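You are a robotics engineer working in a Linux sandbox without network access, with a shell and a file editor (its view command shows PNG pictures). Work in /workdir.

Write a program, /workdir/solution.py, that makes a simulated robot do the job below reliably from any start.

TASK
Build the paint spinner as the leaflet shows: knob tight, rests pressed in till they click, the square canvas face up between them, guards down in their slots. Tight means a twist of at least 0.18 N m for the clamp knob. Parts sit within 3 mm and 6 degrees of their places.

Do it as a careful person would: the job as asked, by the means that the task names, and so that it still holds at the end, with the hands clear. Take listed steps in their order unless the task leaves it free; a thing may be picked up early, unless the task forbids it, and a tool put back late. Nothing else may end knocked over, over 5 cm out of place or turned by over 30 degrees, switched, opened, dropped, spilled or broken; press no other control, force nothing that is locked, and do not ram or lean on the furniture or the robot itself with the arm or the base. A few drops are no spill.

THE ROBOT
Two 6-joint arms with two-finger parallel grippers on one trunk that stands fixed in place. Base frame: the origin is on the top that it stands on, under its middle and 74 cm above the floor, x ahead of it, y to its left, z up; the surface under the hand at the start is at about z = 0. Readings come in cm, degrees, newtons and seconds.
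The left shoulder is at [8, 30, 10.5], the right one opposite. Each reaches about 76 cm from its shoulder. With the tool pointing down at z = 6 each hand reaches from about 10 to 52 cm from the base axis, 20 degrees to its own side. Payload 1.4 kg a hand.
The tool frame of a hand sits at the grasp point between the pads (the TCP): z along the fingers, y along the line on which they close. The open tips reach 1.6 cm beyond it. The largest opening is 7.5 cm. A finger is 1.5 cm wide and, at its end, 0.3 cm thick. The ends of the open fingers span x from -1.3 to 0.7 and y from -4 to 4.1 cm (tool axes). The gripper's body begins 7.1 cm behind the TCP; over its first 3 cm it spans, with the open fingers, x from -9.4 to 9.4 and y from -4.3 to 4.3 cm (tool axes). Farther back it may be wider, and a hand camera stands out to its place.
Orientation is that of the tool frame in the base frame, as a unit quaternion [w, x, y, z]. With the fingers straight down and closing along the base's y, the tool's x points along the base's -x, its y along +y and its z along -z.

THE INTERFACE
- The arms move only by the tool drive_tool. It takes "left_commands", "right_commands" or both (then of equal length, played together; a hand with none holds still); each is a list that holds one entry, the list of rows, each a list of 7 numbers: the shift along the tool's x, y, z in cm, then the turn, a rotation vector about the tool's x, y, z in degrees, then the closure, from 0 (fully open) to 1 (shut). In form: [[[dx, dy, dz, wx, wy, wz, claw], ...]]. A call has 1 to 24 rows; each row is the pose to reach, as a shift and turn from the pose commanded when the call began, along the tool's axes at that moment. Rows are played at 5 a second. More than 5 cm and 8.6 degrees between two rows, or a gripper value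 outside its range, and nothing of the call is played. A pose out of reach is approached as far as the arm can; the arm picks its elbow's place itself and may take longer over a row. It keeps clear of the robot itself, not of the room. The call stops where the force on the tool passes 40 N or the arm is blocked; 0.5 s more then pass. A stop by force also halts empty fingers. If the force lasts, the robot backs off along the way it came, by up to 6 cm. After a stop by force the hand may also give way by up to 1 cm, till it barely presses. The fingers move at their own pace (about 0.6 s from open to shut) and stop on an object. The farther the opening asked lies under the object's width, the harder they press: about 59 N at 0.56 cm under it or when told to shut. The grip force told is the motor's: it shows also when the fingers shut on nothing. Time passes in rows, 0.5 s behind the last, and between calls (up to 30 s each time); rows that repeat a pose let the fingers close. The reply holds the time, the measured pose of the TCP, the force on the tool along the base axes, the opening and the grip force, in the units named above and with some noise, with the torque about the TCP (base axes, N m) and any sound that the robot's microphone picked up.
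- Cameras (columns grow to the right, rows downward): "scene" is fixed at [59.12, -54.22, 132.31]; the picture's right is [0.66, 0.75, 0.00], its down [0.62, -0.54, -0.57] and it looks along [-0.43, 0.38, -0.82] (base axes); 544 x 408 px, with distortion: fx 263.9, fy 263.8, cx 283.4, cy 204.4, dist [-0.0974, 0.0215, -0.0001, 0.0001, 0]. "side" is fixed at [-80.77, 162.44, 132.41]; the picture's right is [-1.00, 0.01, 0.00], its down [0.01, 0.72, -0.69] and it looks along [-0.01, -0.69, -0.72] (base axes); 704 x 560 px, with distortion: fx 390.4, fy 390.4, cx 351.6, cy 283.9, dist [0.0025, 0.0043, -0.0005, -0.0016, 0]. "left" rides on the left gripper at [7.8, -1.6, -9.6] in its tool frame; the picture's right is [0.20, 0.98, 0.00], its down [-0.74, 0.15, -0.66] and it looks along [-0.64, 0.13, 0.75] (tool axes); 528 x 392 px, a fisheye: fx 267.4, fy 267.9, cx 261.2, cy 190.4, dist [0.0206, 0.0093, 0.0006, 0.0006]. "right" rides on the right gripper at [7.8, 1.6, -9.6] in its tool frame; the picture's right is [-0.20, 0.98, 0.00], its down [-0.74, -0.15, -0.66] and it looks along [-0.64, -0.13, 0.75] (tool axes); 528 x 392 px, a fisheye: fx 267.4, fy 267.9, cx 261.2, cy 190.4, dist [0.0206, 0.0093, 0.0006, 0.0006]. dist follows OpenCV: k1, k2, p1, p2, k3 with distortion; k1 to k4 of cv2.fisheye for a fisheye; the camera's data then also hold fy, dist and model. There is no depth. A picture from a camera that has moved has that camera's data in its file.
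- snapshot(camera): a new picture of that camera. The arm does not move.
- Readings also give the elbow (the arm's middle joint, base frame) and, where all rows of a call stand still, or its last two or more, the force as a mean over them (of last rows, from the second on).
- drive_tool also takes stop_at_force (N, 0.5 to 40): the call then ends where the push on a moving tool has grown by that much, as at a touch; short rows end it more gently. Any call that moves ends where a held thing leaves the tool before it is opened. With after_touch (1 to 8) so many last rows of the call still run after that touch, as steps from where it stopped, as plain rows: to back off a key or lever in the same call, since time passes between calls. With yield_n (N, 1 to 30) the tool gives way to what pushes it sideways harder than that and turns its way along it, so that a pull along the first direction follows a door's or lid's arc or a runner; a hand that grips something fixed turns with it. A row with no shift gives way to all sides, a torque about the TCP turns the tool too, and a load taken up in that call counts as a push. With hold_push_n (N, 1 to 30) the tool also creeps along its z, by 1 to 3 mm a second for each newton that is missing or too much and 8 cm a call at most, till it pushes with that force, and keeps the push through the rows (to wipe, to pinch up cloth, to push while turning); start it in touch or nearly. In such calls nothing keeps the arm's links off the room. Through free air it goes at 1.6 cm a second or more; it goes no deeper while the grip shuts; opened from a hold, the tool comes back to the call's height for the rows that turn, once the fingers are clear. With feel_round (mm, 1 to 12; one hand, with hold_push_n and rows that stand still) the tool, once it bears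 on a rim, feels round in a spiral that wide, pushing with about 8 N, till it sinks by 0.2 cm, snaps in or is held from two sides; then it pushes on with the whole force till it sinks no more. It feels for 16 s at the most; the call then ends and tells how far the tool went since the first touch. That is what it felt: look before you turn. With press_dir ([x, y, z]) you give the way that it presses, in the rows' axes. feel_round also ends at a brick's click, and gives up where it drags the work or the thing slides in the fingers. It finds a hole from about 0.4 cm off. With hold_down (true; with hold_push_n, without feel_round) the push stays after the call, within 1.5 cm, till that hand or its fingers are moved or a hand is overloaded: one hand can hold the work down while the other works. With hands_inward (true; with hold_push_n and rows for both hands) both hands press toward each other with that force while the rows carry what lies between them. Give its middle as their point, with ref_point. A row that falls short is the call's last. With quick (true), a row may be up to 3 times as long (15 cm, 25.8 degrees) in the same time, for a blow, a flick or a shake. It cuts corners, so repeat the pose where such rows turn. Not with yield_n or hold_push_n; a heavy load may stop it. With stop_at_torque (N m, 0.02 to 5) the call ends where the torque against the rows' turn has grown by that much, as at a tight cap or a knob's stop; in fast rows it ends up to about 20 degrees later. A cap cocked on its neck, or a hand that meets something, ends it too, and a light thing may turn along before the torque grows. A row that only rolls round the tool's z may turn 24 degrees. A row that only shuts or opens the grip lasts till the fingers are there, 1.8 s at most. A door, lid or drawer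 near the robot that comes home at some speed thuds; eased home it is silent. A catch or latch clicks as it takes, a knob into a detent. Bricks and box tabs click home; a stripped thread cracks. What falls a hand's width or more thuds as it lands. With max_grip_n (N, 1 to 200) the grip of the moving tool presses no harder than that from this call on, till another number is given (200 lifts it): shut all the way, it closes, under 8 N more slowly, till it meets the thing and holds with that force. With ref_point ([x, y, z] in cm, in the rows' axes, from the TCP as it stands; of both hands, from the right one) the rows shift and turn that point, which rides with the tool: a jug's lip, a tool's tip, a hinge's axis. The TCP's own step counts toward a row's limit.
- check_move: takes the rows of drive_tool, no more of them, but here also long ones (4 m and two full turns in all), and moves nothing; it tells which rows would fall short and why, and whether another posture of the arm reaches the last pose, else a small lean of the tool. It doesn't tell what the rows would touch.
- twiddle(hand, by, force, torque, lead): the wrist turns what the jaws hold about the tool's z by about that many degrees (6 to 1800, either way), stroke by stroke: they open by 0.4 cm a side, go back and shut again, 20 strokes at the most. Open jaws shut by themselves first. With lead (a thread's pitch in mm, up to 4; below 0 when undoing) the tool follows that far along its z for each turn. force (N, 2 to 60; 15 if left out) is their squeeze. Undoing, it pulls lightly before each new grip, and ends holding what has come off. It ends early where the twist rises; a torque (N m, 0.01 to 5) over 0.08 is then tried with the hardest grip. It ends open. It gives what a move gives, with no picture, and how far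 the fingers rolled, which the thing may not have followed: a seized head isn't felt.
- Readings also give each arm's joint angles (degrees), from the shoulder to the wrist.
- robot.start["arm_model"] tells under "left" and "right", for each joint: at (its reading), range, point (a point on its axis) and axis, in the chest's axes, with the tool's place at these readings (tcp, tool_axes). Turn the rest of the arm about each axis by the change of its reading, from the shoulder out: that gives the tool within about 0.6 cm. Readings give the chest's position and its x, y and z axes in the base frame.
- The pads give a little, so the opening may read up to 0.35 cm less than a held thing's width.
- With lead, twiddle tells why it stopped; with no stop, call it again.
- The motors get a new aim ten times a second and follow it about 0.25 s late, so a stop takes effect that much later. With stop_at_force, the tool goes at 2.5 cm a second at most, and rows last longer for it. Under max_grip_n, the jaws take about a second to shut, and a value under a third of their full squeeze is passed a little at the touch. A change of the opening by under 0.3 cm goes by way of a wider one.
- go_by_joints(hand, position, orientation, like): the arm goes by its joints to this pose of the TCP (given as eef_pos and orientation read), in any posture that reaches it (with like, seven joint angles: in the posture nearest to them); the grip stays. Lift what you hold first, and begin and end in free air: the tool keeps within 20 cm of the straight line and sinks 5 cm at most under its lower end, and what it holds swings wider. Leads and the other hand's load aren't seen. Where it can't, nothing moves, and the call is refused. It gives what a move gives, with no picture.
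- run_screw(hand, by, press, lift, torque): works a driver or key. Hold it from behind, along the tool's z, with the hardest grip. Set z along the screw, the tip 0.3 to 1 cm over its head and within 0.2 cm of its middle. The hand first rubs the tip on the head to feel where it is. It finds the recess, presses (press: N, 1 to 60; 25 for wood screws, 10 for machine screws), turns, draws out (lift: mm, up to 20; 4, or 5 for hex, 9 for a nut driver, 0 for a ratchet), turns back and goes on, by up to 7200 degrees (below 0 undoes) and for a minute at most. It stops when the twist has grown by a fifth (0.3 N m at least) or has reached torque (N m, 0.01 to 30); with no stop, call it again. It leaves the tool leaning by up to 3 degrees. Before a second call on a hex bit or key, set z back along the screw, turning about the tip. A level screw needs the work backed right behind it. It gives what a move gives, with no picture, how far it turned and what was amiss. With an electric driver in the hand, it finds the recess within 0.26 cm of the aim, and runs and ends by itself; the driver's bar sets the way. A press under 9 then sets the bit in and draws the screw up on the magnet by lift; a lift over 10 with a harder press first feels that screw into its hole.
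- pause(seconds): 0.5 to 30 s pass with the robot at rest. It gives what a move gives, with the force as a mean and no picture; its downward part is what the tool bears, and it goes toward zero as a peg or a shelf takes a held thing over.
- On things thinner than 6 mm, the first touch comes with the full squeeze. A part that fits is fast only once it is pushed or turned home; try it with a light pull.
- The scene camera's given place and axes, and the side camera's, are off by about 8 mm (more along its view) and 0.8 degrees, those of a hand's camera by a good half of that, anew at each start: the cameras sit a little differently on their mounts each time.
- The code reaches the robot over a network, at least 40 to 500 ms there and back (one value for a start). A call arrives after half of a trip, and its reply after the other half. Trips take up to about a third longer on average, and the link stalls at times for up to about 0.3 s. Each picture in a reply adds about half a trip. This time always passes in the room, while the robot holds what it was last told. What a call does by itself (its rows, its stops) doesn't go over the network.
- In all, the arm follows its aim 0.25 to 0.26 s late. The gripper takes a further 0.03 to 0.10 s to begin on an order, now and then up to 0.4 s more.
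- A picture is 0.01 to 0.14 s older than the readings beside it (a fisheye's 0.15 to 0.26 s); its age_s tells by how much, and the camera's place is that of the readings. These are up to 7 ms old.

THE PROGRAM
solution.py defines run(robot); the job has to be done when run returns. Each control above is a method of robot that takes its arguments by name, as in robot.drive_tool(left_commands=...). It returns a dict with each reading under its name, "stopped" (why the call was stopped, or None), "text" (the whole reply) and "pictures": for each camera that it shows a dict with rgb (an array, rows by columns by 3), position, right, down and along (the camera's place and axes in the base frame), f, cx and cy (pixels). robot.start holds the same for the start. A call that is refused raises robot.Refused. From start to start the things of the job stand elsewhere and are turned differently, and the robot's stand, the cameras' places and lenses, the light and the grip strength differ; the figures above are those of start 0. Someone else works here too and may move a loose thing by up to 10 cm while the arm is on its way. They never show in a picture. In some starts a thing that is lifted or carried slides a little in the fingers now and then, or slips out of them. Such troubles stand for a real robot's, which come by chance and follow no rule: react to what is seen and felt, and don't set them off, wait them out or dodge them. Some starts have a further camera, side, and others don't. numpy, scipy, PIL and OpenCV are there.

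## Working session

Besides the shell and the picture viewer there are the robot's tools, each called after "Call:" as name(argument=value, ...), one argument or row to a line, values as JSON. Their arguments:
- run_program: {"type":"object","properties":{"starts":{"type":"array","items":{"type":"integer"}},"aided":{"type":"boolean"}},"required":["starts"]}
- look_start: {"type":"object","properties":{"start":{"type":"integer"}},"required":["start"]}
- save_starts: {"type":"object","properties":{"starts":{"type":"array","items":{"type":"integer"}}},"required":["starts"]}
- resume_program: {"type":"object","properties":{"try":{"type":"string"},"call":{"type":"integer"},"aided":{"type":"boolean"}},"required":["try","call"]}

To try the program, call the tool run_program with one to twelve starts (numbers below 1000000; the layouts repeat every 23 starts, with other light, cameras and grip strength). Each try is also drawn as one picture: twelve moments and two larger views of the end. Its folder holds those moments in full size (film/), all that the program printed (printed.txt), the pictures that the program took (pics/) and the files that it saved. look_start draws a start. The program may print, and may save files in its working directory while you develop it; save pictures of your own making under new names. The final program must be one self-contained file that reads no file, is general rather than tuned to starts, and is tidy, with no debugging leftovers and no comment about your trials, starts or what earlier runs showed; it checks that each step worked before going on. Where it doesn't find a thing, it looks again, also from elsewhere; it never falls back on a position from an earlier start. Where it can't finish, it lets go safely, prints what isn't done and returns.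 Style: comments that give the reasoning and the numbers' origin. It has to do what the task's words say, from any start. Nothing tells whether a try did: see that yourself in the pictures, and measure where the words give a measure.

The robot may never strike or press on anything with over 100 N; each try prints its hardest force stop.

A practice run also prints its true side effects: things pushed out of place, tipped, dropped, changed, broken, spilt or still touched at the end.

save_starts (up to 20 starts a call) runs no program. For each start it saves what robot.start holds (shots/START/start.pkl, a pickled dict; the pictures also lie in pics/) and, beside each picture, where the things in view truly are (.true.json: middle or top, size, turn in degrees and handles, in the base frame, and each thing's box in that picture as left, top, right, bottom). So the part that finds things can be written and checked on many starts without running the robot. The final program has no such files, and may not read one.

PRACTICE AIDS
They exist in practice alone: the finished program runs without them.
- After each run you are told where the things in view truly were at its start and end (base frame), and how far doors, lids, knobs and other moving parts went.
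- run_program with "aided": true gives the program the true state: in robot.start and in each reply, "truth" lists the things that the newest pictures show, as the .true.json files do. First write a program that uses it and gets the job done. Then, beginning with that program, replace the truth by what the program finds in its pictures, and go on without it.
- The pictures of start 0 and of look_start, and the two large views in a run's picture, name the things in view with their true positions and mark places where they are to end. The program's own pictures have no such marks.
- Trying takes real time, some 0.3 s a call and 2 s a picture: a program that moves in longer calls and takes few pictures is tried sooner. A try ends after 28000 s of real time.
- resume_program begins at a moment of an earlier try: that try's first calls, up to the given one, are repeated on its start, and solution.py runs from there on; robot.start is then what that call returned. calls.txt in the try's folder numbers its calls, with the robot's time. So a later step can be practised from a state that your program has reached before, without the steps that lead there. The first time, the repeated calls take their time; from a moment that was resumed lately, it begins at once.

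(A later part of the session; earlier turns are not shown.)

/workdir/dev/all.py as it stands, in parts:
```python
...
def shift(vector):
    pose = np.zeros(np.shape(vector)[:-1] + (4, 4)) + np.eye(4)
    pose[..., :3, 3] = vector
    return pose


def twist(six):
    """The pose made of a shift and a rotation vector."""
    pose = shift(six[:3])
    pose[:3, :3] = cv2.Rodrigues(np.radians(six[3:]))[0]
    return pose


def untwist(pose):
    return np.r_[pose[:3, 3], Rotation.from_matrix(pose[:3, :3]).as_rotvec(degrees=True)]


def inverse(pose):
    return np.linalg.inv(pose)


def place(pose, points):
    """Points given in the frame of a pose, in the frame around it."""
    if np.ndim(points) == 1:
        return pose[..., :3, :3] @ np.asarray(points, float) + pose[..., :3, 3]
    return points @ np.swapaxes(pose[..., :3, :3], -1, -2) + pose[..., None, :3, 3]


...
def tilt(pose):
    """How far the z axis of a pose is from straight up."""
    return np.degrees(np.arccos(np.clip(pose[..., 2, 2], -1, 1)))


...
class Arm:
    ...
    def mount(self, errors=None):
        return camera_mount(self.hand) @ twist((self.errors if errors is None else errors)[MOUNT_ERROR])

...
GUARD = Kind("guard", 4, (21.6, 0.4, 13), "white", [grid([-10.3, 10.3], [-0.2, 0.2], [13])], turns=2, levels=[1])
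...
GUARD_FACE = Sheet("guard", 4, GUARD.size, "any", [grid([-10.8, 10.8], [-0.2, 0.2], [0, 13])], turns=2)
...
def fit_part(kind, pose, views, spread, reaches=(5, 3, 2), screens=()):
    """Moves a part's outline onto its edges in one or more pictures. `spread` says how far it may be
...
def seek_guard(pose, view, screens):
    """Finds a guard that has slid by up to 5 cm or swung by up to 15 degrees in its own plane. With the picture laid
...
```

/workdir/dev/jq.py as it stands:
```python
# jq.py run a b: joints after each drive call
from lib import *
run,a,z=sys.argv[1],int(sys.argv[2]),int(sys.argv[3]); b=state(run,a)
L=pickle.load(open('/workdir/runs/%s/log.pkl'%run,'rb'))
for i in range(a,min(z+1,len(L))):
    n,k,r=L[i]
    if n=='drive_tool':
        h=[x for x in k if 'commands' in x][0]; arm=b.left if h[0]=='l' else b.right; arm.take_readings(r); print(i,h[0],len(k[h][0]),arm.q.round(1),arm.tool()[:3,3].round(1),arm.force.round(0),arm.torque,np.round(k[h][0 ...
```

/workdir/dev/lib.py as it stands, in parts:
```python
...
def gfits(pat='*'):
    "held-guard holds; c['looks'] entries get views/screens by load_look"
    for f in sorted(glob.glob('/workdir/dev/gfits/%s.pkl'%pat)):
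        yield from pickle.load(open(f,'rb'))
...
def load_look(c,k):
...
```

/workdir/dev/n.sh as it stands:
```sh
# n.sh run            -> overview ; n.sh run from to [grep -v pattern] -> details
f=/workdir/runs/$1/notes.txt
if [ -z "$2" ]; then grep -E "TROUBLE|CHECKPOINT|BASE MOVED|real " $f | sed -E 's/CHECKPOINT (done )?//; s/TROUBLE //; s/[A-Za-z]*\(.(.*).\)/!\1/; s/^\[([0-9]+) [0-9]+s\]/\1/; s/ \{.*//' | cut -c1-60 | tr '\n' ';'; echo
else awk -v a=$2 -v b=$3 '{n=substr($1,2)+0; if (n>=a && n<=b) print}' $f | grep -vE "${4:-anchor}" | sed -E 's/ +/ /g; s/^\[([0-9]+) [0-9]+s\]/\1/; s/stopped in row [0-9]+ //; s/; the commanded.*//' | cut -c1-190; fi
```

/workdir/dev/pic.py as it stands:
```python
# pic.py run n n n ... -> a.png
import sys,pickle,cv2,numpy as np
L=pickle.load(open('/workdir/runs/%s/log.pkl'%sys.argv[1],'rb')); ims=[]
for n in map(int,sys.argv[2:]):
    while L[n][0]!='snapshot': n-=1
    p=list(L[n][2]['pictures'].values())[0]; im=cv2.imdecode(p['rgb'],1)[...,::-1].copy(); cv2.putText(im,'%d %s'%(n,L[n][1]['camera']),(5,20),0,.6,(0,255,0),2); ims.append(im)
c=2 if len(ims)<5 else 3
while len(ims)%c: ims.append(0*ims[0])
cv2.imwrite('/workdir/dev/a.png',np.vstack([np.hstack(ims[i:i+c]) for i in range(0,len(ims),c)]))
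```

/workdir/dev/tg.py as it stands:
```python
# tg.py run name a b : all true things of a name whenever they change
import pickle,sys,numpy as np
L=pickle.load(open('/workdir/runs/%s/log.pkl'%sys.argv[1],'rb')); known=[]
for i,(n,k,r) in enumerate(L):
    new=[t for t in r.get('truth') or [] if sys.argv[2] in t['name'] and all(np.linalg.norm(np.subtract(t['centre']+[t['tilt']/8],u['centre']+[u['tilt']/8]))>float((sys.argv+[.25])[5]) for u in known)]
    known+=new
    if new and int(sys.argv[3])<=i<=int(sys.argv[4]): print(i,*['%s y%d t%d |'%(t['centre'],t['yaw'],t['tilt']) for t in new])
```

```bash
cd /workdir/dev && cat g.sh; sh g.sh 029_start147 692 900 | cut -c1-150 | head -70
```

```text
# g.sh run a b : compact guard notes
awk -v a=$2 -v b=$3 '{n=substr($1,2)+0; if (n>=a && n<=b) print}' /workdir/runs/$1/notes.txt | grep -v anchor | uniq | sed -E 's/ +/ /g; s/^\[([0-9]+) [0-9]+s\]/\1/; s/ \| gua (-?[0-9.]+,-?[0-9.]+) z1\.[0-4] y-?[0-9]+ t[0-9]+//g; s/ M-?[0-9.]+ w[0-9.]+//' | sed -E '/ lag /s/\|.*//' | cut -c1-150
692 confirm guard 101 0.57 (-11.93 0.10 1.70 t0.6 y-90.1)
692 CHECKPOINT done guard 2
692 guards (4, 5, 1, 2) (3, 0, 1, 2) 2
692 == guard 100 left 1.6 [ 0.74 0. -0.67] [-3.57 0. 11.88] 2.6 (-0.00 -11.80 1.30 t0.0 y-0.0)
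695 sight guard 0.22 [ 0.31 0.27 -0.09]
695 TROUBLE Lost('the guard is no longer where it was') 
707 guard 0.11 0.12 0.97*
713 measure guard 102 0.37 [ 0.71 0.02 -0.06 -0.4 -0.01 0.18]
713 measure guard 132 0.56 [ 0.27 -0.09 -0.03 -0.08 -0.44 0.14]
713 guards (1, 2, 6, 7) (1, 2, 3, 0) 2
713 == guard 102 left 1.65 [ 0.74 0. -0.67] [-3.57 0. 11.88] 2.6 (-0.00 -11.80 1.30 t0.0 y-0.0)
716 sight guard 0.62 [0.33 0.19 0.08]
718 sight guard 0.46 [-0.26 -0.25 -0.16]
719 gripped 0.34 [-0.12 0. 0.04 -0. -0.02 0. ]
727 held guard 0.31 [ 0.25 -0.2 -0.12 0.21 -0.45 -0.1 ] (-0.20 -11.89 9.67 t1.4 y-1.0) | gua -0.2,-11.9 z9.6 y0 t1
733 held guard 0.39 [-0.01 0.04 0.01 0.1 0.13 -0.08] (-0.20 -11.99 8.63 t0.7 y-0.1) | gua 0.0,-11.8 z8.5 y1 t1
736 slide 5.55 (-0.05 -11.76 6.69 t0.2 y-0.2) F2,-6,1 | gua 0.1,-11.6 z6.6 y0 t0
736 lag [-0.15 -0.18] F2,-6,1 
737 slide 4.75 (-0.03 -11.76 5.88 t0.2 y-0.2) F2,-6,1 | gua 0.2,-11.6 z5.8 y0 t0
737 lag [-0.16 -0.17] F2,-6,1 
739 held guard 0.61 [-0.05 0.09 -0.02 0.07 -0.33 -0.12] (0.03 -11.64 5.79 t0.4 y-0.3) | gua 0.2,-11.6 z5.8 y0 t0
740 lag [-0.27 -0.18] F2,-6,1 
742 held guard 0.62 [ 0.03 0.01 0.06 0.17 -0.1 -0.13] (-0.01 -11.70 4.28 t0.4 y-0.1) | gua 0.2,-11.7 z4.2 y1 t0
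743 lag [-0.11 -0.06] F2,-5,1
744 slide -0.25 (0.07 -11.69 1.25 t0.4 y0.0) F-2,-4,4
749 confirm guard 102 0.55 (0.05 -11.69 1.54 t2.7 y1.8)
749 CHECKPOINT done guard 3
749 guards (1, 2, 6, 3) (1, 2, 0, 3) 1
749 == guard 132 left 5.58 [ 0.95 0. -0.31] [-3.44 0. 11.42] 2.6 (11.80 0.00 1.30 t0.0 y-90.0)
754 sight guard 0.38 [ 0.12 0.07 -0.14]
759 sight guard 0.32 [ 0.04 -0.16 -0.12]
764 sight guard 0.4 [-0.02 -0.07 -0.08]
767 sight guard 0.36 [ 0.03 0.26 -0.04]
768 gripped 0.34 [-0.29 -0. 0.04 0. -0.37 -0. ]
774 held guard 0.6 [ 0.59 -0.16 0.54 -0.25 -0.87 -0. ] (11.01 -0.98 10.89 t1.2 y-90.4) | gua 11.3,-0.7 z10.6 y-90 t1
778 held guard 0.54 [ 0.14 0.03 -0.18 0.37 -0.01 -0.03] (11.81 -0.23 7.95 t0.4 y-90.0) UNSEEN | gua 11.7,-0.2 z7.9 y-90 t0
780 held guard 0.51 [ 0.03 -0.02 -0.11 0.02 -0.01 0.01] (11.80 -0.25 7.85 t0.4 y-90.0) | gua 11.8,-0.2 z7.9 y-90 t0
785 slide 5.55 (11.87 -0.16 7.29 t0.1 y-90.2) F-6,0,-2 | gua 11.9,0.0 z7.5 y-90 t0
785 lag [0.42 0.46] F-6,0,-2 
786 lag [0.39 0.52] F5,0,1 
789 held guard 0.58 [ 0.11 -0.06 0.24 -0.52 0.21 0.42] (11.74 -0.34 10.26 t0.3 y-89.7) | gua 11.8,-0.1 z10.1 y-90 t1
792 held guard 0.56 [-0.09 0.13 -0.3 0.43 0.17 0.21] (11.93 0.14 7.92 t0.5 y-90.1) | gua 11.9,0.2 z8.0 y-90 t0
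795 slide 5.55 (11.76 -0.15 6.94 t0.2 y-89.7) F6,0,0 | gua 11.8,0.1 z7.0 y-90 t0
795 lag [0.05 0.12] F6,0,0 
796 slide 4.75 (11.73 -0.18 6.21 t0.2 y-89.7) F5,0,0 | gua 11.8,0.1 z6.3 y-90 t0
796 lag [0.13 0.2 ] F5,0,0 
798 held guard 0.41 [-0.13 -0.25 -0.04 -1.82 -0.18 -0.41] (11.43 -0.05 6.18 t2.1 y-90.1) UNSEEN | gua 11.8,0.1 z6.3 y-90 t0
799 lag [0.09 0.17] F6,1,0 
801 held guard 0.44 [ 0.04 -0.22 0.04 -1.57 -0.57 -1.01] (11.18 -0.29 4.65 t2.4 y-91.1) UNSEEN | gua 11.6,0.0 z4.6 y-90 t1
804 held guard 0.6 [-0.01 0.34 0.33 3.11 0.46 0.8 ] (11.71 -0.13 13.00 t1.4 y-90.4) | gua 11.6,0.0 z12.8 y-90 t2
809 held guard 0.58 [-0.04 0.08 -0.23 0.33 0.01 0. ] (12.04 -0.10 8.20 t0.1 y-90.1) | gua 12.0,-0.1 z8.3 y-90 t0
814 slide 5.55 (11.84 -0.13 7.36 t0.5 y-89.8) F5,1,5 | gua 12.1,-0.1 z7.5 y-89 t1
814 lag [0.42 0.6 ] F5,1,5 
815 lag [0.24 0.56] F-2,-2,-2 
818 held guard 0.59 [ 0.26 0.01 0.12 -0.1 -0.05 0.23] (12.12 -0.58 10.06 t1.1 y-89.9) | gua 11.9,-0.4 z10.0 y-90 t1
822 held guard 0.59 [-0.29 0.03 -0.13 0.2 0.09 -0.23] (11.78 0.42 8.21 t0.4 y-90.6) | gua 11.8,0.5 z8.2 y-90 t0
824 slide 5.55 (11.73 -0.17 6.96 t0.4 y-90.0) F6,0,1 | gua 11.8,0.2 z6.9 y-89 t0
824 lag [0.03 0.2 ] F6,0,1 
825 slide 4.75 (11.71 -0.23 6.16 t0.4 y-90.1) F6,0,0 | gua 11.8,0.2 z6.1 y-89 t0
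825 lag [0.03 0.2 ] F6,0,0 
827 held guard 0.42 [ 0.02 -0.2 0.06 -0.82 0.11 -0.88] (11.50 0.01 6.20 t0.8 y-90.9) UNSEEN | gua 11.8,0.2 z6.1 y-89 t0
828 lag [0.06 0.17] F5,1,1 
830 held guard 0.42 [ 0.07 -0.2 0.07 -1.08 -0.65 -1.13] (11.28 -0.25 4.68 t1.6 y-91.3) UNSEEN | gua 11.7,0.0 z4.5 y-89 t1
833 held guard 0.62 [-0.04 0.28 0.13 1.56 0.47 1.7 ] (11.85 -0.03 12.74 t0.7 y-89.0) | gua 11.8,0.1 z12.6 y-88 t1
838 held guard 0.54 [-0.05 0.03 -0.24 0.22 -0.02 0.25] (11.62 0.01 8.22 t0.6 y-89.8) | gua 11.6,0.0 z8.3 y-89 t1
842 slide 5.55 (12.10 0.12 7.34 t0.4 y-89.9) F2,0,0 | gua 11.8,-0.1 z7.4 y-89 t1
842 lag [0.49 0.49] F2,0,0 
843 lag [0.44 0.63] F4,-1,1 
846 held guard 0.59 [ 0.29 -0.04 0.15 -0.25 0.12 0.29] (11.75 -0.34 10.02 t0.3 y-89.6) | gua 11.7,-0.1 z10.0 y-90 t1
849 held guard 0.57 [-0.11 0.08 -0.14 0.24 0.27 0.25] (12.06 -0.05 8.35 t0.3 y-89.4) | gua 12.0,0.0 z8.5 y-90 t0
```

```bash
cd /workdir/dev && sh g.sh 029_start152 758 846 | cut -c1-150 | head -60; grep -E "^\[(79[0-9]|80[0-4]) .*anchor" ../runs/029_start147/notes.txt | cut -c1-70; python3 pic.py 029_start147 695 797 798 788
```

```text
758 confirm guard 101 0.59 (-11.70 -0.25 1.30 t0.6 y-90.1)
758 CHECKPOINT done guard 2
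758 guards (4, 5, 3, 2) (1, 0, 3, 2) 4
758 == guard 100 left 5.68 [ 0.99 0. -0.1 ] [-8.11 0. 11.11] 2.6 (11.80 0.00 1.30 t0.0 y-90.0)
762 sight guard 0.35 [ 0.13 0.1 -0.23]
766 sight guard 0.41 [ 0.08 -0.1 -0.13]
767 gripped 0.32 [-0.03 0. -0.12 -0. 0.07 -0. ]
774 held guard 0.66 [-1.21 -0. -2.17 0.07 2.82 -0.05] (12.02 1.33 7.97 t2.7 y-89.4) | gua 11.9,1.0 z7.6 y-89 t3
780 held guard 0.67 [ 0.11 -0.16 0.06 0.12 0.12 -0.01] (11.64 -0.10 8.71 t0.1 y-90.2) | gua 11.5,0.0 z8.7 y-90 t1
783 slide 5.55 (11.85 -0.06 7.24 t0.3 y-90.1) F1,0,-1 | gua 11.8,0.1 z7.2 y-90 t1
783 lag [0.37 0.42] F1,0,-1 
784 lag [0.38 0.62] F6,-4,-1 
787 held guard 0.61 [ 0.08 -0.05 0.15 -0.22 -0.4 -0.08] (11.88 -0.20 10.21 t1.2 y-90.3) | gua 11.7,-0.1 z10.2 y-90 t1
792 held guard 0.65 [-0.09 0.02 0.04 0.04 -0.09 0.05] (11.88 -0.01 8.46 t0.1 y-89.7) | gua 11.8,0.1 z8.4 y-90 t1
794 slide 5.55 (11.74 -0.01 6.79 t0.3 y-90.3) F-6,5,-2 | gua 11.7,0.0 z6.7 y-90 t1
794 lag [-0.03 -0.08] F-6,5,-2 
795 slide 4.75 (11.69 0.05 5.77 t0.5 y-90.3) F3,-3,0 | gua 11.7,0.0 z5.6 y-90 t1
795 lag [-0.22 -0.32] F3,-3,0 
797 held guard 0.42 [ 0.24 -0.55 0.26 -1.11 -0.05 -0.09] (11.09 -0.19 6.08 t1.5 y-90.3) | gua 11.7,0.0 z5.6 y-90 t1
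801 held guard 0.51 [-0.31 0.32 -0.02 0.41 1.04 0.98] (11.29 0.10 10.95 t1.3 y-89.6) | gua 11.5,0.1 z10.6 y-90 t1
806 held guard 0.49 [-0.02 -0.45 -0.16 -1.06 0.11 0.16] (11.66 -0.14 8.30 t2.0 y-89.1) | gua 12.2,-0.2 z8.2 y-90 t0
809 slide 5.55 (11.96 -0.18 7.37 t1.7 y-90.9) F1,-1,-1 | gua 12.4,-0.3 z7.1 y-92 t4
809 lag [0.39 0.66] F1,-1,-1 
810 lag [0.29 0.56] F7,-5,0 
813 held guard 0.38 [ 0.09 -0.03 0.42 0.44 0.14 1.13] (12.10 -0.22 10.21 t1.5 y-89.7) | gua 12.3,-0.2 z9.7 y-92 t3
818 held guard 0.43 [-0.05 -0.74 -0.37 -3.29 -0.1 -0.41] (11.00 0.30 8.13 t3.6 y-90.0) | gua 12.1,0.3 z7.9 y-92 t2
820 slide 5.55 (11.82 0.10 6.68 t0.5 y-89.7) F7,-5,0 | gua 12.9,0.4 z6.5 y-91 t5
820 lag [-0.12 -0.21] F7,-5,0 
821 slide 4.75 (11.88 0.10 6.00 t0.5 y-89.7) F6,-5,0 | gua 12.9,0.4 z5.9 y-91 t5
821 lag [-0.01 -0.09] F6,-5,0 
823 held guard 0.49 [-0.17 0.35 0.03 1.36 0.35 0.42] (12.23 0.50 6.03 t1.7 y-89.2) UNSEEN | gua 12.9,0.4 z5.9 y-91 t5
824 lag [0.29 0.36] F-1,1,0 
826 held guard 0.5 [-0. 0.09 0.12 -0.11 0.33 -0.05] (12.42 0.05 4.88 t0.8 y-89.6) UNSEEN | gua 13.0,0.0 z4.6 y-92 t5
827 lag [0.1 0.19] F3,-2,-1
828 slide -0.25 (12.43 -0.05 1.50 t0.8 y-89.6) F-3,2,0
833 confirm guard 100 0.29 (10.78 0.66 1.13 t2.6 y-88.8) | gua 13.3,0.1 z0.0 y-90 t15
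838 confirm guard 100 0.41 (11.32 -0.85 0.69 t3.8 y-90.8) | gua 13.3,0.1 z0.0 y-90 t15
845 confirm guard 100 0.37 (11.59 0.15 0.77 t2.1 y-90.9) | gua 13.3,0.1 z0.0 y-90 t15
845 CHECKPOINT done guard 3
845 guards (4, 3, 2, 0) (1, 3, 2, 0) 1
845 == guard 102 right 0.6 [ 0.5 0. -0.87] [-2.03 0. 12.06] 2.6 (0.00 11.80 1.30 t0.0 y-0.0)
[791 1637s] anchor posts left 0 0.0
[792 1637s] anchor posts right 0.28 0.82
[792 1637s] anchor right 0 [ 0.03  0.09 -0.12]
[797 1646s] anchor posts left 0.05 0.0
[798 1646s] anchor posts right 0.26 0.78
[798 1646s] anchor right 0 [ 0.04  0.09 -0.13]
[800 1649s] anchor posts left 0.07 0.0
[801 1649s] anchor posts right 0.23 0.81
[801 1649s] anchor right 0 [ 0.07  0.08 -0.14]
[803 1653s] anchor posts left 0 0.0
[804 1653s] anchor posts right 0.33 0.89
[804 1653s] anchor right 0 [ 0.06  0.09 -0.09]
```

View /workdir/dev/a.png

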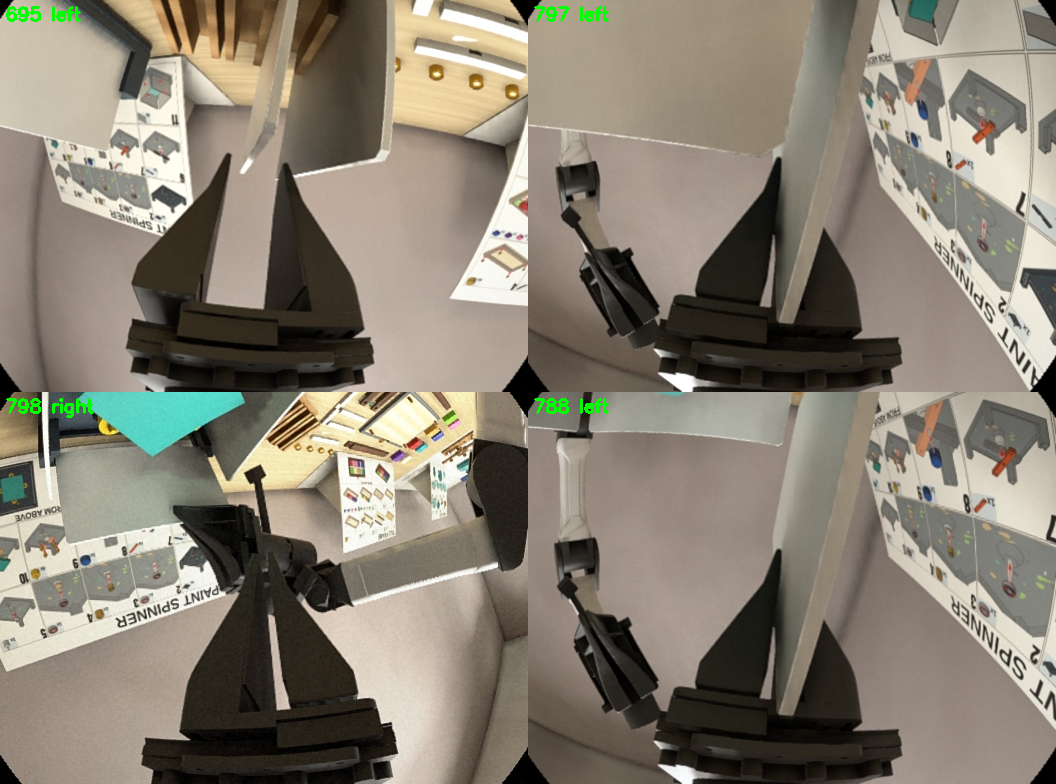

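```bash
cd /workdir/dev && cat t51.py; sed -n '/^def load_look/,$p' lib.py; cat t54.py; ls gfits | head -30; du -sh gfits; cat replay.py | head -40; cat rp.py
```

```text
# collects held-guard sightings (per hold) from runs -> gfits/run.pkl
exec(open('lib.py').read())
import re,os,io,contextlib
def nums(s): return np.array([float(x) for x in re.findall(r'-?\d+\.?\d*(?:e-?\d+)?',s)])
def note(*a): pass
for run in sys.argv[1:]:
    N=open('/workdir/runs/%s/notes.txt'%run).read().split('\n')
    if not any(' held guard' in l for l in N) or not os.path.exists('/workdir/runs/%s/log.pkl'%run): continue
    L=pickle.load(open('/workdir/runs/%s/log.pkl'%run,'rb')); OUT=[]; cur=None
    for l in N:
        if not l.startswith('['): continue
        n=int(l.split()[0][1:])
        if ' == ' in l: cur=None
        if '== guard' in l:
            try: b=state(run,n)
            except Exception as e: print(run,'no state',repr(e)[:60]); break
            name=' '.join(l.split()[3:5]); hand=l.split()[5]; z,p=[nums(s) for s in re.findall(r'\[([^\]]*)\]',l)[1:3]]
            lean=np.degrees(np.arctan2(z[0],-z[2])); H=shift(p)@hand_down(0,round(lean/6)*6)
            assert norm(H[:3,2]-z)<.03,(H,z)
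            for t in b.things:
                if t.name==name: b.put(t,None)
            cur=dict(run=run,n=n,hand=hand,holding=H,looks=[]); 
        if cur and ' gripped ' in l and 'cross' not in l:
            cur['in_tool']=inverse(cur['holding']@twist(nums(l.split('gripped')[1])[1:])); OUT.append(cur)
        if cur and ' held guard' in l:
            V=[]; truth=[]; tb=None
            for i in range(n+1):
                r=L[i][2]
                if 'left_joint angles' in r and i<n-1: last=r
                for t in r.get('truth') or []:
                    if t['name']=='spinner base': tb=t
            for a in b.arms: a.take_readings(last)
            for i in (n-1,n):
                nm,k,r=L[i]; assert nm=='snapshot'
                arm=b.left if k['camera']=='left' else b.right; p=r['pictures'][arm.hand]; png=p['rgb']; p=dict(p,rgb=cv2.imdecode(png,1))
                q=joints_of(arm.hand,pose_of_picture(p)@inverse(arm.read_mount)); v=arm.view_of(p,(q+arm.q)/2 if np.abs(q-arm.q).max()<.5 else q); raw=v.pose
                hold=Solid(getattr(b,cur['hand']).tool()@cur['in_tool']@shift(GUARD.middle),GUARD.size/2+.1)
                v=b.anchored(v,[hold]); truth+=r.get('truth') or []
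                V.append(dict(png=png,hand=arm.hand,q=v.q,width=v.width,pose=v.pose.copy(),raw=raw,doubt=v.doubt,errors=arm.errors,cast=arm.colour_cast,focal=v.focal,centre=v.centre,lens=v.lens))
            W=b.base@inverse(upright([*tb['centre'][:2],0],tb['yaw']+90)); tip=getattr(b,cur['hand']).tool()@cur['in_tool']
            T=[(place(W,np.array(t['centre'])),t['tilt']) for t in truth+(last.get('truth') or []) if t['name']=='splash guard']
            T=min(T,key=lambda t:norm(t[0]-place(tip,GUARD.middle))) if T else None
            if T and norm(T[0]-place(tip,GUARD.middle))>7: T=None
            cur['looks'].append(dict(n=n,views=V,base=b.base,true=T,screens=[(s.pose,s.half,s.is_round) for s in b.screens()],old=nums(l.split('held guard')[1].split('|')[0])))
    pickle.dump(OUT,open('gfits/%s.pkl'%run,'wb')); print(run,len(OUT),sum(len(c['looks']) for c in OUT),flush=True)
def load_look(c,k):
    global _ST
    if _ST is None: _ST=_R(); _ST.start=pickle.load(open('/workdir/shots/3/start.pkl','rb'))
    V=[]
    for d in k['views']:
        a=Arm(_ST,d['hand'],{}); a.q,a.width,a.errors,a.colour_cast=d['q'],d['width'],d['errors'],d['cast']
        v=View(dict(rgb=cv2.imdecode(d['png'],1),f=d['focal'][0],fy=d['focal'][1],cx=d['centre'][0],cy=d['centre'][1],dist=d['lens'][3::-1]),a,d['q']); v.pose,v.doubt=d['pose'],d['doubt']; V.append(v)
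    return V,[Solid(*s) for s in k['screens']]+[V[0].arm]
__name__='x'; exec(open('t53.py').read())
import re
CACHE='/tmp/g54.pkl'; C_=pickle.load(open(CACHE,'rb')) if os.path.exists(CACHE) else {}
R={}
def report(tag,pose,k,c,score):
    e=(place(pose,GUARD.middle)-k['true'][0])@pose[:3,:3]; R.setdefault(tag,[]).append((*e,score)); return '%s %s %.2f'%(tag,e.round(1),score)
for pat in ('024*','025*','028*'):
  for c in gfits(pat):
    if (c['run'][9:],c['n']) in (('123',752),('137',822),('126',907)): continue
    cam=None
    for k in c['looks'][:2]:
        V,S=load_look(c,k); a=V[0].arm
        if cam is None: cam=inverse(a.mount())@c['in_tool']
        key=c['run'],k['n']
        if key not in C_: C_[key]=seek_guard(V[0].pose@cam,V[1],S)
        start,m=C_[key]
        pose,score=fit_part(GUARD_FACE,start,V,[0.4,0.25,0.4,0.7,2,0.7],(8,5,3,2),S); cam=inverse(V[0].pose)@pose
        if k['true'] is None or k['true'][0][2]<14.3: continue
        o=[report('a',pose,k,c,score)]; d0=[v.doubt for v in V]
        for v in V:
            if v.doubt>.2: v.doubt=.4
        o.append(report('b',*fit_part(GUARD_FACE,start,V,[0.4,0.35,0.4,0.7,2,0.7],(8,5,3,2),S)[:1],k,c,0))
        v=V[1]; Sc=[Solid(pose@shift(GUARD.middle),GUARD.size/2+.1)]+[s for s in S if not (hasattr(s,'half') and abs(s.half[2]*2-POST_TOP)<.01 or hasattr(s,'half') and abs(s.half[2]*2-2.7)<.01)]
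        shown=(trace(POSTS,k['base'],v,1,Sc) or [0])[-1]; seen,sc=fit_part(POSTS,k['base'],[v],[0.15,0.15,0.1,0.2,0.2,0.4],(5,3,2),Sc)
        if shown>.08 and sc>.5: v.pose=k['base']@inverse(seen)@v.pose; v.doubt=.05
        o.append(report('c',*fit_part(GUARD_FACE,start,V,[0.4,0.35,0.4,0.7,2,0.7],(8,5,3,2),S)[:1],k,c,0))
        p1,s1=fit_part(GUARD_FACE,start,V[1:],[0.4,0.35,0.4,0.7,2,0.7],(5,3,2),S); o.append(report('w',p1,k,c,s1))
        if np.abs([r[-1][:2] for r in R.values()]).max()>.4: print(c['run'][4:],k['n'],'m%d'%m,d0,'posts %.2f %.2f'%(shown,sc),*o)
pickle.dump(C_,open(CACHE,'wb'))
for t,E in R.items(): print(t,len(E),np.percentile(np.abs(E)[:,:3],[50,90,97],axis=0).T.round(2).tolist())
print(np.percentile([m for _,m in C_.values()],[0,2,5,10,50]))
023_start31.pkl
023_start39.pkl
023_start41.pkl
023_start48.pkl
023_start53.pkl
023_start56.pkl
024_start70.pkl
025_start102.pkl
025_start104.pkl
025_start107.pkl
025_start92.pkl
025_start99.pkl
028_start116.pkl
028_start117.pkl
028_start118.pkl
028_start120.pkl
028_start123.pkl
028_start126.pkl
028_start135.pkl
028_start137.pkl
252M	gfits
import pickle,cv2,sys,numpy as np
class End(BaseException): pass
class Refused(Exception): pass
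def dec(r):
    r=dict(r); r['pictures']={h:dict(p,rgb=cv2.imdecode(p['rgb'],1)) for h,p in r.get('pictures',{}).items()}; return r
class Replay:
    is_replay=True; Refused=Refused
    def __init__(s,path,upto=10**9):
        s.log=pickle.load(open(path+'/log.pkl','rb')); s.start=dec(s.log[0][2]); s.i=0; s.upto=upto
    def __getattr__(s,n):
        def f(**k):
            s.i+=1
            if s.i>=len(s.log) or s.i>s.upto: raise End('end of log')
            m,kk,r=s.log[s.i]
            if m!=n: raise End(f'diverged at {s.i}: {m} logged, {n} asked')
            if 'refused' in r: raise Refused(r['refused'])
            return dec(r)
        return f
def replay(path,src=None,upto=10**9,patch=None):
    G={'__name__':'sol'}; f=src or path+'/solution.py'; exec(compile(open(f).read(),f,'exec'),G)
    if patch: patch(G)
    B=[]; init=G['Bench'].__init__
    def ini(s,*a): B.append(s); init(s,*a)
    G['Bench'].__init__=ini
    try: G['run'](Replay(path,upto))
    except (End,G['Trouble']) as e: print(e)
    return G,(B or [None])[0]
if __name__=='__main__': replay(*sys.argv[1:])
# replay with hooks: FITS = every fit_part call (call no, kind, start, views, result), VIEWS by call no
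import sys; sys.path.insert(0,'/workdir/dev')
exec(open('/workdir/dev/lib.py').read())
from replay import replay,End
import io
def rp(run,upto=None,quiet=True):
    path='/workdir/runs/'+run; FITS=[]; VIEWS={}
    upto=upto or len(pickle.load(open(path+'/log.pkl','rb')))-2
    def patch(G):
        if quiet: G['_NOTES']=io.StringIO()
        fp=G['fit_part']; lk=G['Arm'].look
        def f(kind,pose,views,*a):
            r=fp(kind,pose,views,*a); FITS.append((G['REC'].n,kind,pose,views,a,r)); return r
        def l(s):
            v=lk(s); VIEWS[G['REC'].n]=v; v.truth=G['REC'].last_truth; v.n=G['REC'].n; return v
        G['fit_part']=f; G['Arm'].look=l
    G,b=replay(path,patch=patch,upto=upto)
    return G,b,FITS,VIEWS
```

```bash
cd /workdir/dev && export OMP_NUM_THREADS=1 OPENBLAS_NUM_THREADS=1; (python3 t51.py 029_start142 029_start143 029_start146 029_start159 & python3 t51.py 029_start147 029_start152 029_start155; wait) 2>&1 | tail; cat > t62.py <<'E'
exec(open('lib.py').read())
def note(*a): pass
for pat in sys.argv[1:]:
  for c in gfits(pat):
    o=[]
    for k in c['looks'][:12]:
        V,S=load_look(c,k); a=V[0].arm; start=V[0].pose@inverse(a.mount())@c['in_tool']
        pose,s=fit_part(GUARD_FACE,start,V[:1],[0.1,0.15,0.1,1,0.3,1],(12,8,5,3,2),S)
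        d=untwist(inverse(start)@pose); o.append('%.2f[%.2f %.1f %.1f]'%(s,d[1],d[3],d[5]))
    print(c['run'][9:],c['n'],c['hand'][0],'x%.0f l%d'%(c['holding'][0,3],np.degrees(np.arctan2(c['holding'][0,2],-c['holding'][2,2]))),*o[:3],*o[3::3])
E
python3 t62.py '029*'
```

```text
029_start142 4 28
029_start147 7 33
029_start143 4 16
029_start146 4 18
029_start152 4 29
029_start159 4 20
029_start155 4 20
142 596 l x-0 l30 0.69[-0.02 -0.4 -0.0] 0.69[-0.01 -0.3 -0.1] 0.67[-0.01 -0.3 -0.1] 0.70[-0.01 -0.3 -0.1]
142 627 l x-0 l30 0.62[-0.13 -0.2 0.4] 0.60[-0.16 -0.4 0.2] 0.57[-0.12 -0.2 0.6] 0.54[-0.11 -0.1 0.6]
142 659 r x-4 l42 0.63[-0.02 0.1 0.3] 0.64[-0.03 0.1 0.3] 0.61[-0.04 -0.0 0.4] 0.61[-0.05 -0.1 0.4] 0.46[-0.03 0.4 0.5]
142 723 l x-3 l72 0.72[0.02 -0.1 -0.0] 0.72[0.02 -0.1 -0.0] 0.72[0.03 -0.1 0.1] 0.71[0.03 -0.1 0.0] 0.72[0.04 -0.0 -0.1] 0.72[0.03 -0.1 0.0]
143 614 l x-0 l24 0.69[-0.03 -0.1 -0.0] 0.68[0.00 0.1 -0.2] 0.70[0.01 0.1 -0.2] 0.71[0.01 0.1 -0.2]
143 646 l x-0 l30 0.67[-0.05 0.1 -0.0] 0.65[-0.05 0.1 -0.1] 0.69[-0.05 0.1 -0.0] 0.69[-0.05 0.1 -0.0]
143 684 l x-2 l54 0.66[-0.11 -0.2 0.4] 0.69[-0.11 -0.3 0.4] 0.67[-0.12 -0.4 0.4] 0.67[-0.11 -0.4 0.3]
143 722 l x-3 l66 0.72[0.01 0.1 0.0] 0.72[-0.01 0.1 0.1] 0.41[-0.00 0.1 0.1] 0.01[0.01 -0.0 0.1]
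146 654 l x-2 l30 0.67[0.08 -0.3 0.3] 0.67[0.08 -0.3 0.2] 0.64[0.08 -0.4 0.2] 0.64[0.07 -0.4 0.1]
146 694 l x-2 l30 0.44[-0.15 -1.2 0.7] 0.65[0.06 -0.0 0.1] 0.66[0.04 -0.1 0.2] 0.68[0.05 -0.1 0.1]
146 728 r x-4 l42 0.57[0.02 -0.1 -0.3] 0.57[0.02 -0.1 -0.2] 0.54[0.02 -0.1 -0.2] 0.58[0.01 -0.3 -0.2]
146 784 r x-3 l72 0.48[0.23 0.4 1.1] 0.48[0.23 -0.3 1.2] 0.68[0.01 0.2 0.2] 0.71[-0.02 0.1 0.3]
147 627 l x-0 l24 0.69[-0.06 -0.0 -0.1] 0.64[-0.06 0.0 -0.2] 0.65[-0.05 0.1 -0.3] 0.68[-0.06 0.0 -0.2]
147 658 l x-0 l30 0.68[-0.02 -0.2 -0.1] 0.68[-0.03 -0.3 -0.0] 0.71[-0.03 -0.3 0.0] 0.71[-0.02 -0.2 -0.0]
147 713 l x-4 l48 0.61[-0.07 -0.0 -0.1] 0.61[-0.07 -0.1 -0.1] 0.63[-0.08 0.0 -0.2] 0.63[-0.07 0.1 -0.2]
147 749 l x-3 l72 0.70[-0.04 0.3 0.2] 0.58[-0.06 0.2 0.2] 0.59[-0.06 0.2 0.2] 0.71[-0.05 0.2 0.2] 0.02[-0.01 -0.2 -0.6] 0.71[-0.04 0.3 0.2]
147 952 r x-5 l60 0.67[0.02 -0.1 0.1] 0.69[0.02 -0.0 0.1] 0.67[0.02 -0.1 0.0] 0.70[0.03 -0.1 0.0]
147 986 l x-10 l36
147 1027 r x9 l36
152 657 r x-0 l24 0.64[0.01 0.1 -0.0] 0.64[0.01 0.1 0.0] 0.59[0.03 0.1 0.3] 0.60[0.02 0.2 0.2] 0.49[0.03 0.7 0.4]
152 718 l x-4 l54 0.49[-0.04 0.2 -0.0] 0.52[-0.04 0.2 0.0] 0.54[-0.04 0.3 -0.0] 0.56[-0.05 0.2 0.0]
152 758 l x-8 l84 0.51[-0.01 -1.1 -0.3] 0.48[-0.02 -1.1 -0.3] 0.51[-0.02 -1.1 -0.3] 0.47[-0.04 -1.2 -0.3] 0.49[0.00 -1.0 -0.3] 0.39[-0.14 -1.8 -0.2]
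152 845 r x-2 l30 0.62[0.03 0.1 0.0] 0.67[0.03 0.1 0.1] 0.52[0.07 0.4 0.3] 0.49[0.06 0.3 0.3]
155 711 l x-0 l30 0.72[-0.00 -0.1 0.0] 0.72[-0.00 -0.1 0.0] 0.72[-0.01 -0.1 0.0] 0.72[-0.00 -0.1 -0.0]
155 750 l x-0 l30 0.70[0.00 -0.3 0.1] 0.68[0.02 -0.3 0.1] 0.68[0.02 -0.2 0.0] 0.70[0.01 -0.2 0.0]
155 780 r x-5 l42 0.66[0.04 0.5 0.1] 0.64[0.04 0.5 0.1] 0.50[0.05 0.8 0.2] 0.48[0.04 0.7 0.2] 0.32[0.14 1.8 -0.2]
155 850 l x-3 l66 0.69[0.00 0.1 0.2] 0.71[-0.00 0.0 0.2] 0.42[0.01 0.1 0.2] 0.30[-0.07 0.4 -0.4]
159 679 r x-0 l30 0.48[0.07 0.8 0.2] 0.46[0.07 0.8 0.2] 0.37[0.12 1.6 0.2] 0.37[0.11 1.7 0.1] 0.25[0.20 1.8 -0.9]
159 741 l x-4 l42 0.60[0.02 0.1 0.1] 0.60[0.02 0.2 0.0] 0.62[0.01 0.2 -0.0] 0.62[0.01 0.2 -0.1]
159 779 l x-5 l78 0.61[0.05 0.0 0.2] 0.61[0.04 0.1 0.2] 0.59[0.04 0.0 0.2] 0.63[0.02 -0.1 0.3]
159 814 r x-0 l36 0.55[-0.01 -0.5 -0.0] 0.60[-0.02 0.1 0.0] 0.62[-0.02 0.1 0.1] 0.66[-0.02 0.2 0.2]
```

```bash
cd /workdir/dev && export OMP_NUM_THREADS=1 OPENBLAS_NUM_THREADS=1; cat > t63.py <<'E'
exec(open('lib.py').read())
import os
def note(*a): pass
part=int(sys.argv[1]); CACHE='/tmp/g63_%d.pkl'%part; C_=pickle.load(open(CACHE,'rb')) if os.path.exists(CACHE) else {}
R=[]; M=shift(GUARD.middle)
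def inplane(nom,cam): return nom@M@twist(untwist(inverse(nom@M)@cam@M)*[1,0,1,0,1,0])@inverse(M)
for i,f in enumerate(sorted(glob.glob('gfits/02[4589]*'))):
  if i%2!=part: continue
  for c in pickle.load(open(f,'rb')):
    if (c['run'][9:],c['n']) in (('123',752),('137',822),('126',907),('147',952)): continue
    cam=None
    for k in c['looks'][:10]:
        V,S=load_look(c,k); a=V[0].arm; nom=inverse(a.mount())@c['in_tool']
        if cam is None: cam=nom
        key=c['run'],k['n']; s0=V[0].pose@cam
        if key not in C_: C_[key]=seek_guard(s0,V[1],S)
        start=C_[key] if C_[key] is not None else s0; P={}
        P['j'],sc=fit_part(GUARD_FACE,start,V,[0.4,0.25,0.4,0.7,2,0.7],(8,5,3,2),S)
        P['t'],sc2=fit_part(GUARD_FACE,start,V,[0.4,0.08,0.4,0.15,2,0.15],(8,5,3,2),S)
        P['u'],_=fit_part(GUARD_FACE,start,V,[0.4,0.03,0.4,0.1,2,0.1],(8,5,3,2),S)
        P['v'],_=fit_part(GUARD_FACE,start,V,[0.4,0.015,0.4,0.05,2,0.05],(8,5,3,2),S)
        P['a']=start; P['k']=k['views'][0]['raw']@inverse(V[0].pose)@start
        if C_[key] is not None: cam=inplane(nom,inverse(V[0].pose)@P['t'])
        if k['true'] is None: continue
        R.append(dict(run=c['run'][9:],hold=c['n'],n=k['n'],z=k['true'][0][2]-6.5,tilt=k['true'][1],seen=C_[key] is not None,doubt=[v.doubt for v in V],sc=sc2,e={t:(place(p,GUARD.middle)-k['true'][0])@p[:3,:3] for t,p in P.items()},tilts={t:tilt(p) for t,p in P.items()}))
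pickle.dump(C_,open(CACHE,'wb')); pickle.dump(R,open('/tmp/r63_%d.pkl'%part,'wb'))
E
cat > t64.py <<'E'
import pickle,numpy as np
R=pickle.load(open('/tmp/r63_0.pkl','rb'))+pickle.load(open('/tmp/r63_1.pkl','rb'))
for name,f in (('hover own anchored',lambda r:r['z']>7.7 and r['doubt'][0]<.2),('hover unanchored',lambda r:r['z']>7.7 and r['doubt'][0]>.2),('sunk',lambda r:r['z']<7.7)):
    S=[r for r in R if f(r) and r['tilt']<3]; print(name,len(S),'unseen',sum(not r['seen'] for r in S),'watcher unanchored',sum(r['doubt'][1]>.2 for r in S))
    for t in R[0]['e']: print(' ',t,np.percentile(np.abs([r['e'][t] for r in S]),[50,90,97],axis=0).T.round(2).tolist())
E
time (python3 t63.py 0 & python3 t63.py 1; wait); python3 t64.py
```

```text
hover own anchored 137 unseen 3 watcher unanchored 3
  j [[0.07, 0.25, 0.51], [0.1, 0.21, 0.25], [0.1, 0.23, 0.31]]
  t [[0.07, 0.23, 0.46], [0.08, 0.16, 0.19], [0.1, 0.2, 0.28]]
  u [[0.07, 0.21, 0.4], [0.05, 0.13, 0.18], [0.09, 0.2, 0.29]]
  v [[0.08, 0.21, 0.39], [0.06, 0.13, 0.17], [0.09, 0.21, 0.27]]
  a [[0.13, 0.35, 0.51], [0.07, 0.13, 0.17], [0.2, 0.41, 0.51]]
  k [[0.2, 0.48, 0.59], [0.1, 0.22, 0.3], [0.23, 0.47, 0.6]]
hover unanchored 73 unseen 5 watcher unanchored 0
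  j [[0.09, 0.17, 0.2], [0.09, 0.2, 0.24], [0.11, 0.2, 0.25]]
  t [[0.09, 0.17, 0.21], [0.08, 0.19, 0.23], [0.1, 0.19, 0.25]]
  u [[0.09, 0.18, 0.21], [0.11, 0.24, 0.3], [0.1, 0.19, 0.27]]
  v [[0.09, 0.18, 0.21], [0.12, 0.26, 0.31], [0.1, 0.19, 0.27]]
  a [[0.13, 0.35, 0.58], [0.12, 0.26, 0.32], [0.21, 0.45, 0.71]]
  k [[0.13, 0.35, 0.58], [0.12, 0.26, 0.32], [0.21, 0.45, 0.71]]
sunk 146 unseen 55 watcher unanchored 1
  j [[0.09, 0.22, 0.35], [0.08, 0.22, 0.38], [0.1, 0.29, 0.4]]
  t [[0.08, 0.21, 0.35], [0.05, 0.15, 0.21], [0.08, 0.24, 0.36]]
  u [[0.08, 0.22, 0.34], [0.05, 0.12, 0.19], [0.08, 0.22, 0.34]]
  v [[0.08, 0.23, 0.34], [0.05, 0.13, 0.2], [0.09, 0.21, 0.32]]
  a [[0.09, 0.34, 0.57], [0.05, 0.14, 0.21], [0.14, 0.4, 0.48]]
  k [[0.15, 0.43, 0.71], [0.08, 0.22, 0.27], [0.18, 0.43, 0.51]]
real	1m50.450s
user	3m7.431s
sys	0m6.481s
```

```bash
cd /workdir/dev && sh n.sh 029_start151 646 699 "anchor|lower" | cut -c1-140; python3 jq.py 029_start151 670 677; python3 tg.py 029_start151 "canvas rest" 660 699; python3 tg.py 029_start151 "square canvas" 0 699 .1;  sh n.sh 029_start151 214 332 "anchor|lower|held|slide" | cut -c1-140
```

```text
646 cross 0.89 (-0.08 0.00 6.47 t0.4 y-153.2) | ora 0.0,0.0 z6.5 y27 t0
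646 confirm rest 124 0.94 (3.06 -6.30 7.70 t0.1 y-63.5) | res -3.1,6.2 z6.8 y-139 t1 | res 3.1,-6.3 z6.8 y55 t2 | res 6.2,3.1 z6.8 y118 t2
646 CHECKPOINT done rest 3
646 steady 1 0.9 90 0 25
651 cross 0.89 (0.01 -0.04 6.48 t0.2 y-153.3) | ora 0.0,0.0 z6.5 y27 t0
654 cross gripped right F0,0,1 M0.01 w3.10 | ora 0.0,0.0 z6.5 y27 t0
664 cross 0.83 (0.00 -0.03 6.45 t0.0 y-64.2) | ora 0.0,0.0 z6.5 y116 t0
669 cross gripped left F0,1,0 M0.01 w2.67 | ora 0.0,0.0 z6.3 y115 t2
669 == rest 123 right 0.21 [-0.1 0. -0.99] [-0.24 0. 2.01] 5.0 (3.04 -6.29 7.65 t0.0 y-94.2)
671 sight rest 0.87 [ 0.22 -0.09 0.08]
673 sight rest 0.86 [0.04 0.06 0.04]
674 gripped 2.67 [ 0.05 -0. 0.12 -0. 0.06 -0. ]
676 stopped: (right hand): the held thing left the tool
676 text: heard: thud
676 TROUBLE Lost('(right hand): the held thing left the tool
691 rest 0.82*
698 inspect rest 142 0.83 [ 53.44 -67.47 1.06] 89.36
698 TROUBLE Trouble('no hand can bring a rest to the cross') 
698 TROUBLE Trouble('no hand can bring a rest to the cross') 
698 TROUBLE Trouble('no hand can bring a rest to the cross') 
698 Traceback (most recent call last):
698 real 2264 cpu 140 {'drive_tool': 1746, 'snapshot': 257}
670 r 12 [-47.   25.1  89.1  71.4   0.9  -3.3] [ 27.4 -52.8   6.4] [-1.  2. -0.] [ 0.02  0.03 -0.03] [ 4.  -1.8 24.   0.2 40.8 -2.2]
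672 r 10 [-47.   26.4  94.7  65.    0.9  -3.4] [ 27.1 -52.5   3.2] [-0.  0.  1.] [ 0.03 -0.01 -0.01] [0.2 0.1 3.2 0.2 0.7 0.1]
674 r 2 [-46.9  26.7  94.5  65.    1.2  -3.4] [ 27.2 -52.5   3.1] [ 0. -0.  1.] [ 0.03 -0.06 -0.03] [-0.  0.  0.  0.  0. -0.]
675 r 7 [-46.9  24.9  89.9  71.5   1.1  -3.3] [ 27.1 -52.5   6.2] [-0.  0. -2.] [-0.01 -0.03 -0.02] [ 0.5 -0.  -3.3 -0.   0.2 -0. ]
676 r 20 [-26.7  21.6  75.5  56.    5.8  53.4] [ 47.6 -48.2  15.1] [-3.  2. -2.] [ 0.09  0.02 -0.03] [  1.6  28.1  -7.3 -12.2  -9.5  44. ]
677 l 2 [-53.1  46.5  45.9  63.7   6.    4.7] [ 36.1 -11.7   9.4] [ 0.  0. -0.] [0.03 0.   0.01] [-0.  0.  0.  0. -0. -0.]
669 [33.2, -21.9, 8.7] y-50 t2 | [36.6, -12.6, 8.5] y-154 t2 |
0 [45.2, -44.7, 4.2] y-71 t0 |
172 [45.3, -44.9, 4.2] y-68 t0 |
174 [45.4, -44.8, 4.2] y-69 t0 |
214 confirm spacer 141 0.4 (0.08 -0.08 3.17 t1.2 y15.0) | spa 0.0,0.0 z3.3 y-134 t180
214 CHECKPOINT done spacer
222 inspect bearing 128 0.59 [ 16.34 -32.09 1.19] 44.25
222 == bearing 128 right 0.53 [ 0.73 0.46 -0.5 ] [-1.44 -0.38 2. ] 0.1 None
227 text: right hand out of reach, approached as far as the arm can: row 1 (row 1: the arm would meet the robot's body; short by 0.0 cm and 
228 TROUBLE OutOfReach('the right arm would meet the robot') 
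239 inspect bearing 128 0.78 [ 16.55 -32.17 1.02] 42.31
239 == bearing 128 right 0.49 [ 0.71 -0.51 -0.49] [-0.91 1.11 2.07] 0.1 None
246 drag F0,0,2 M-0.02 w0.00 [ 16.47 -32.12 2.81] [[39.5, -19.0, 2.9], [16.7, -32.4, 1.2]]
247 drag F0,1,1 M-0.02 w0.00 [ 16.64 -38.08 1.85] [[39.5, -19.0, 2.9], [16.6, -32.6, 1.1]]
257 inspect bearing 128 0.74 [ 16.47 -32.08 1.06] 40.56
257 == bearing 128 right 0.65 [ 0.51 0.14 -0.85] [-0.98 -0.81 2.22] 0.1 None
259 sight bearing 0.76 [ 0.13 0.16 -0. ]
261 sight bearing 0.88 [ 0.29 0.11 -0.01]
264 sight bearing 0.88 [ 0.32 -0.16 -0. ]
267 sight bearing 0.91 [ 0.07 -0.19 -0.01]
268 drag F0,0,1 M0.00 w0.00 [ 16.78 -31.87 3. ] [[39.5, -19.0, 2.9], [16.9, -32.6, 0.4]]
269 drag F0,1,0 M-0.05 w0.00 [ 15.12 -37.48 1.87] [[39.5, -19.0, 2.9], [16.9, -32.6, 0.4]]
277 inspect bearing 128 0.89 [ 16.85 -32.04 0.4 ] 0.0
277 TROUBLE Trouble('no hand can take the bearing') 
284 inspect bearing 128 0.87 [ 16.87 -32.22 0.4 ] 0.0
284 == bearing 128 right 4.54 [ 0.23 0.41 -0.88] [ 0.03 -0.47 2.64] 0.1 None
287 sight bearing 0.74 [ 0.13 0.08 -0.08]
290 sight bearing 0.72 [ 0.02 -0.01 0.05]
292 sight bearing 0.68 [-0.05 0.04 0.02]
293 drag F0,0,1 M-0.01 w0.00 [ 16.99 -32.61 2.25] [[39.5, -19.0, 2.9], [17.0, -32.6, 0.4]]
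294 drag F-1,3,4 M-0.04 w0.00 [ 18.37 -37.27 2.05] [[39.5, -19.0, 2.9], [18.5, -36.8, 0.4]]
302 inspect bearing 128 0.82 [ 18.5 -36.64 0.4 ] 0.0
302 == bearing 128 right 0.39 [ 0. 0. -1.] [-0.15 0. 1.74] 4.8 (0.00 0.00 4.70 t0.0 y15.0)
306 sight bearing 0.77 [ 0.02 0.05 -0.03]
309 sight bearing 0.74 [-0.02 0.05 0.05]
310 gripped 2.4 [ 0.02 -0. 0.13 -0. -0.44 0. ]
332 confirm bearing 128 0.64 (0.01 0.02 4.68 t0.5 y15.0) | bea -0.1,0.0 z2.5 y61 t0 | bea 0.0,0.0 z4.7 y-150 t0
332 CHECKPOINT done upper bearing
332 == hub 120 right 0.0 [ 0.1 0. -0.99] [-0.45 0. 3.35] 6.2 (0.00 0.00 2.85 t0.0 y15.0)
```

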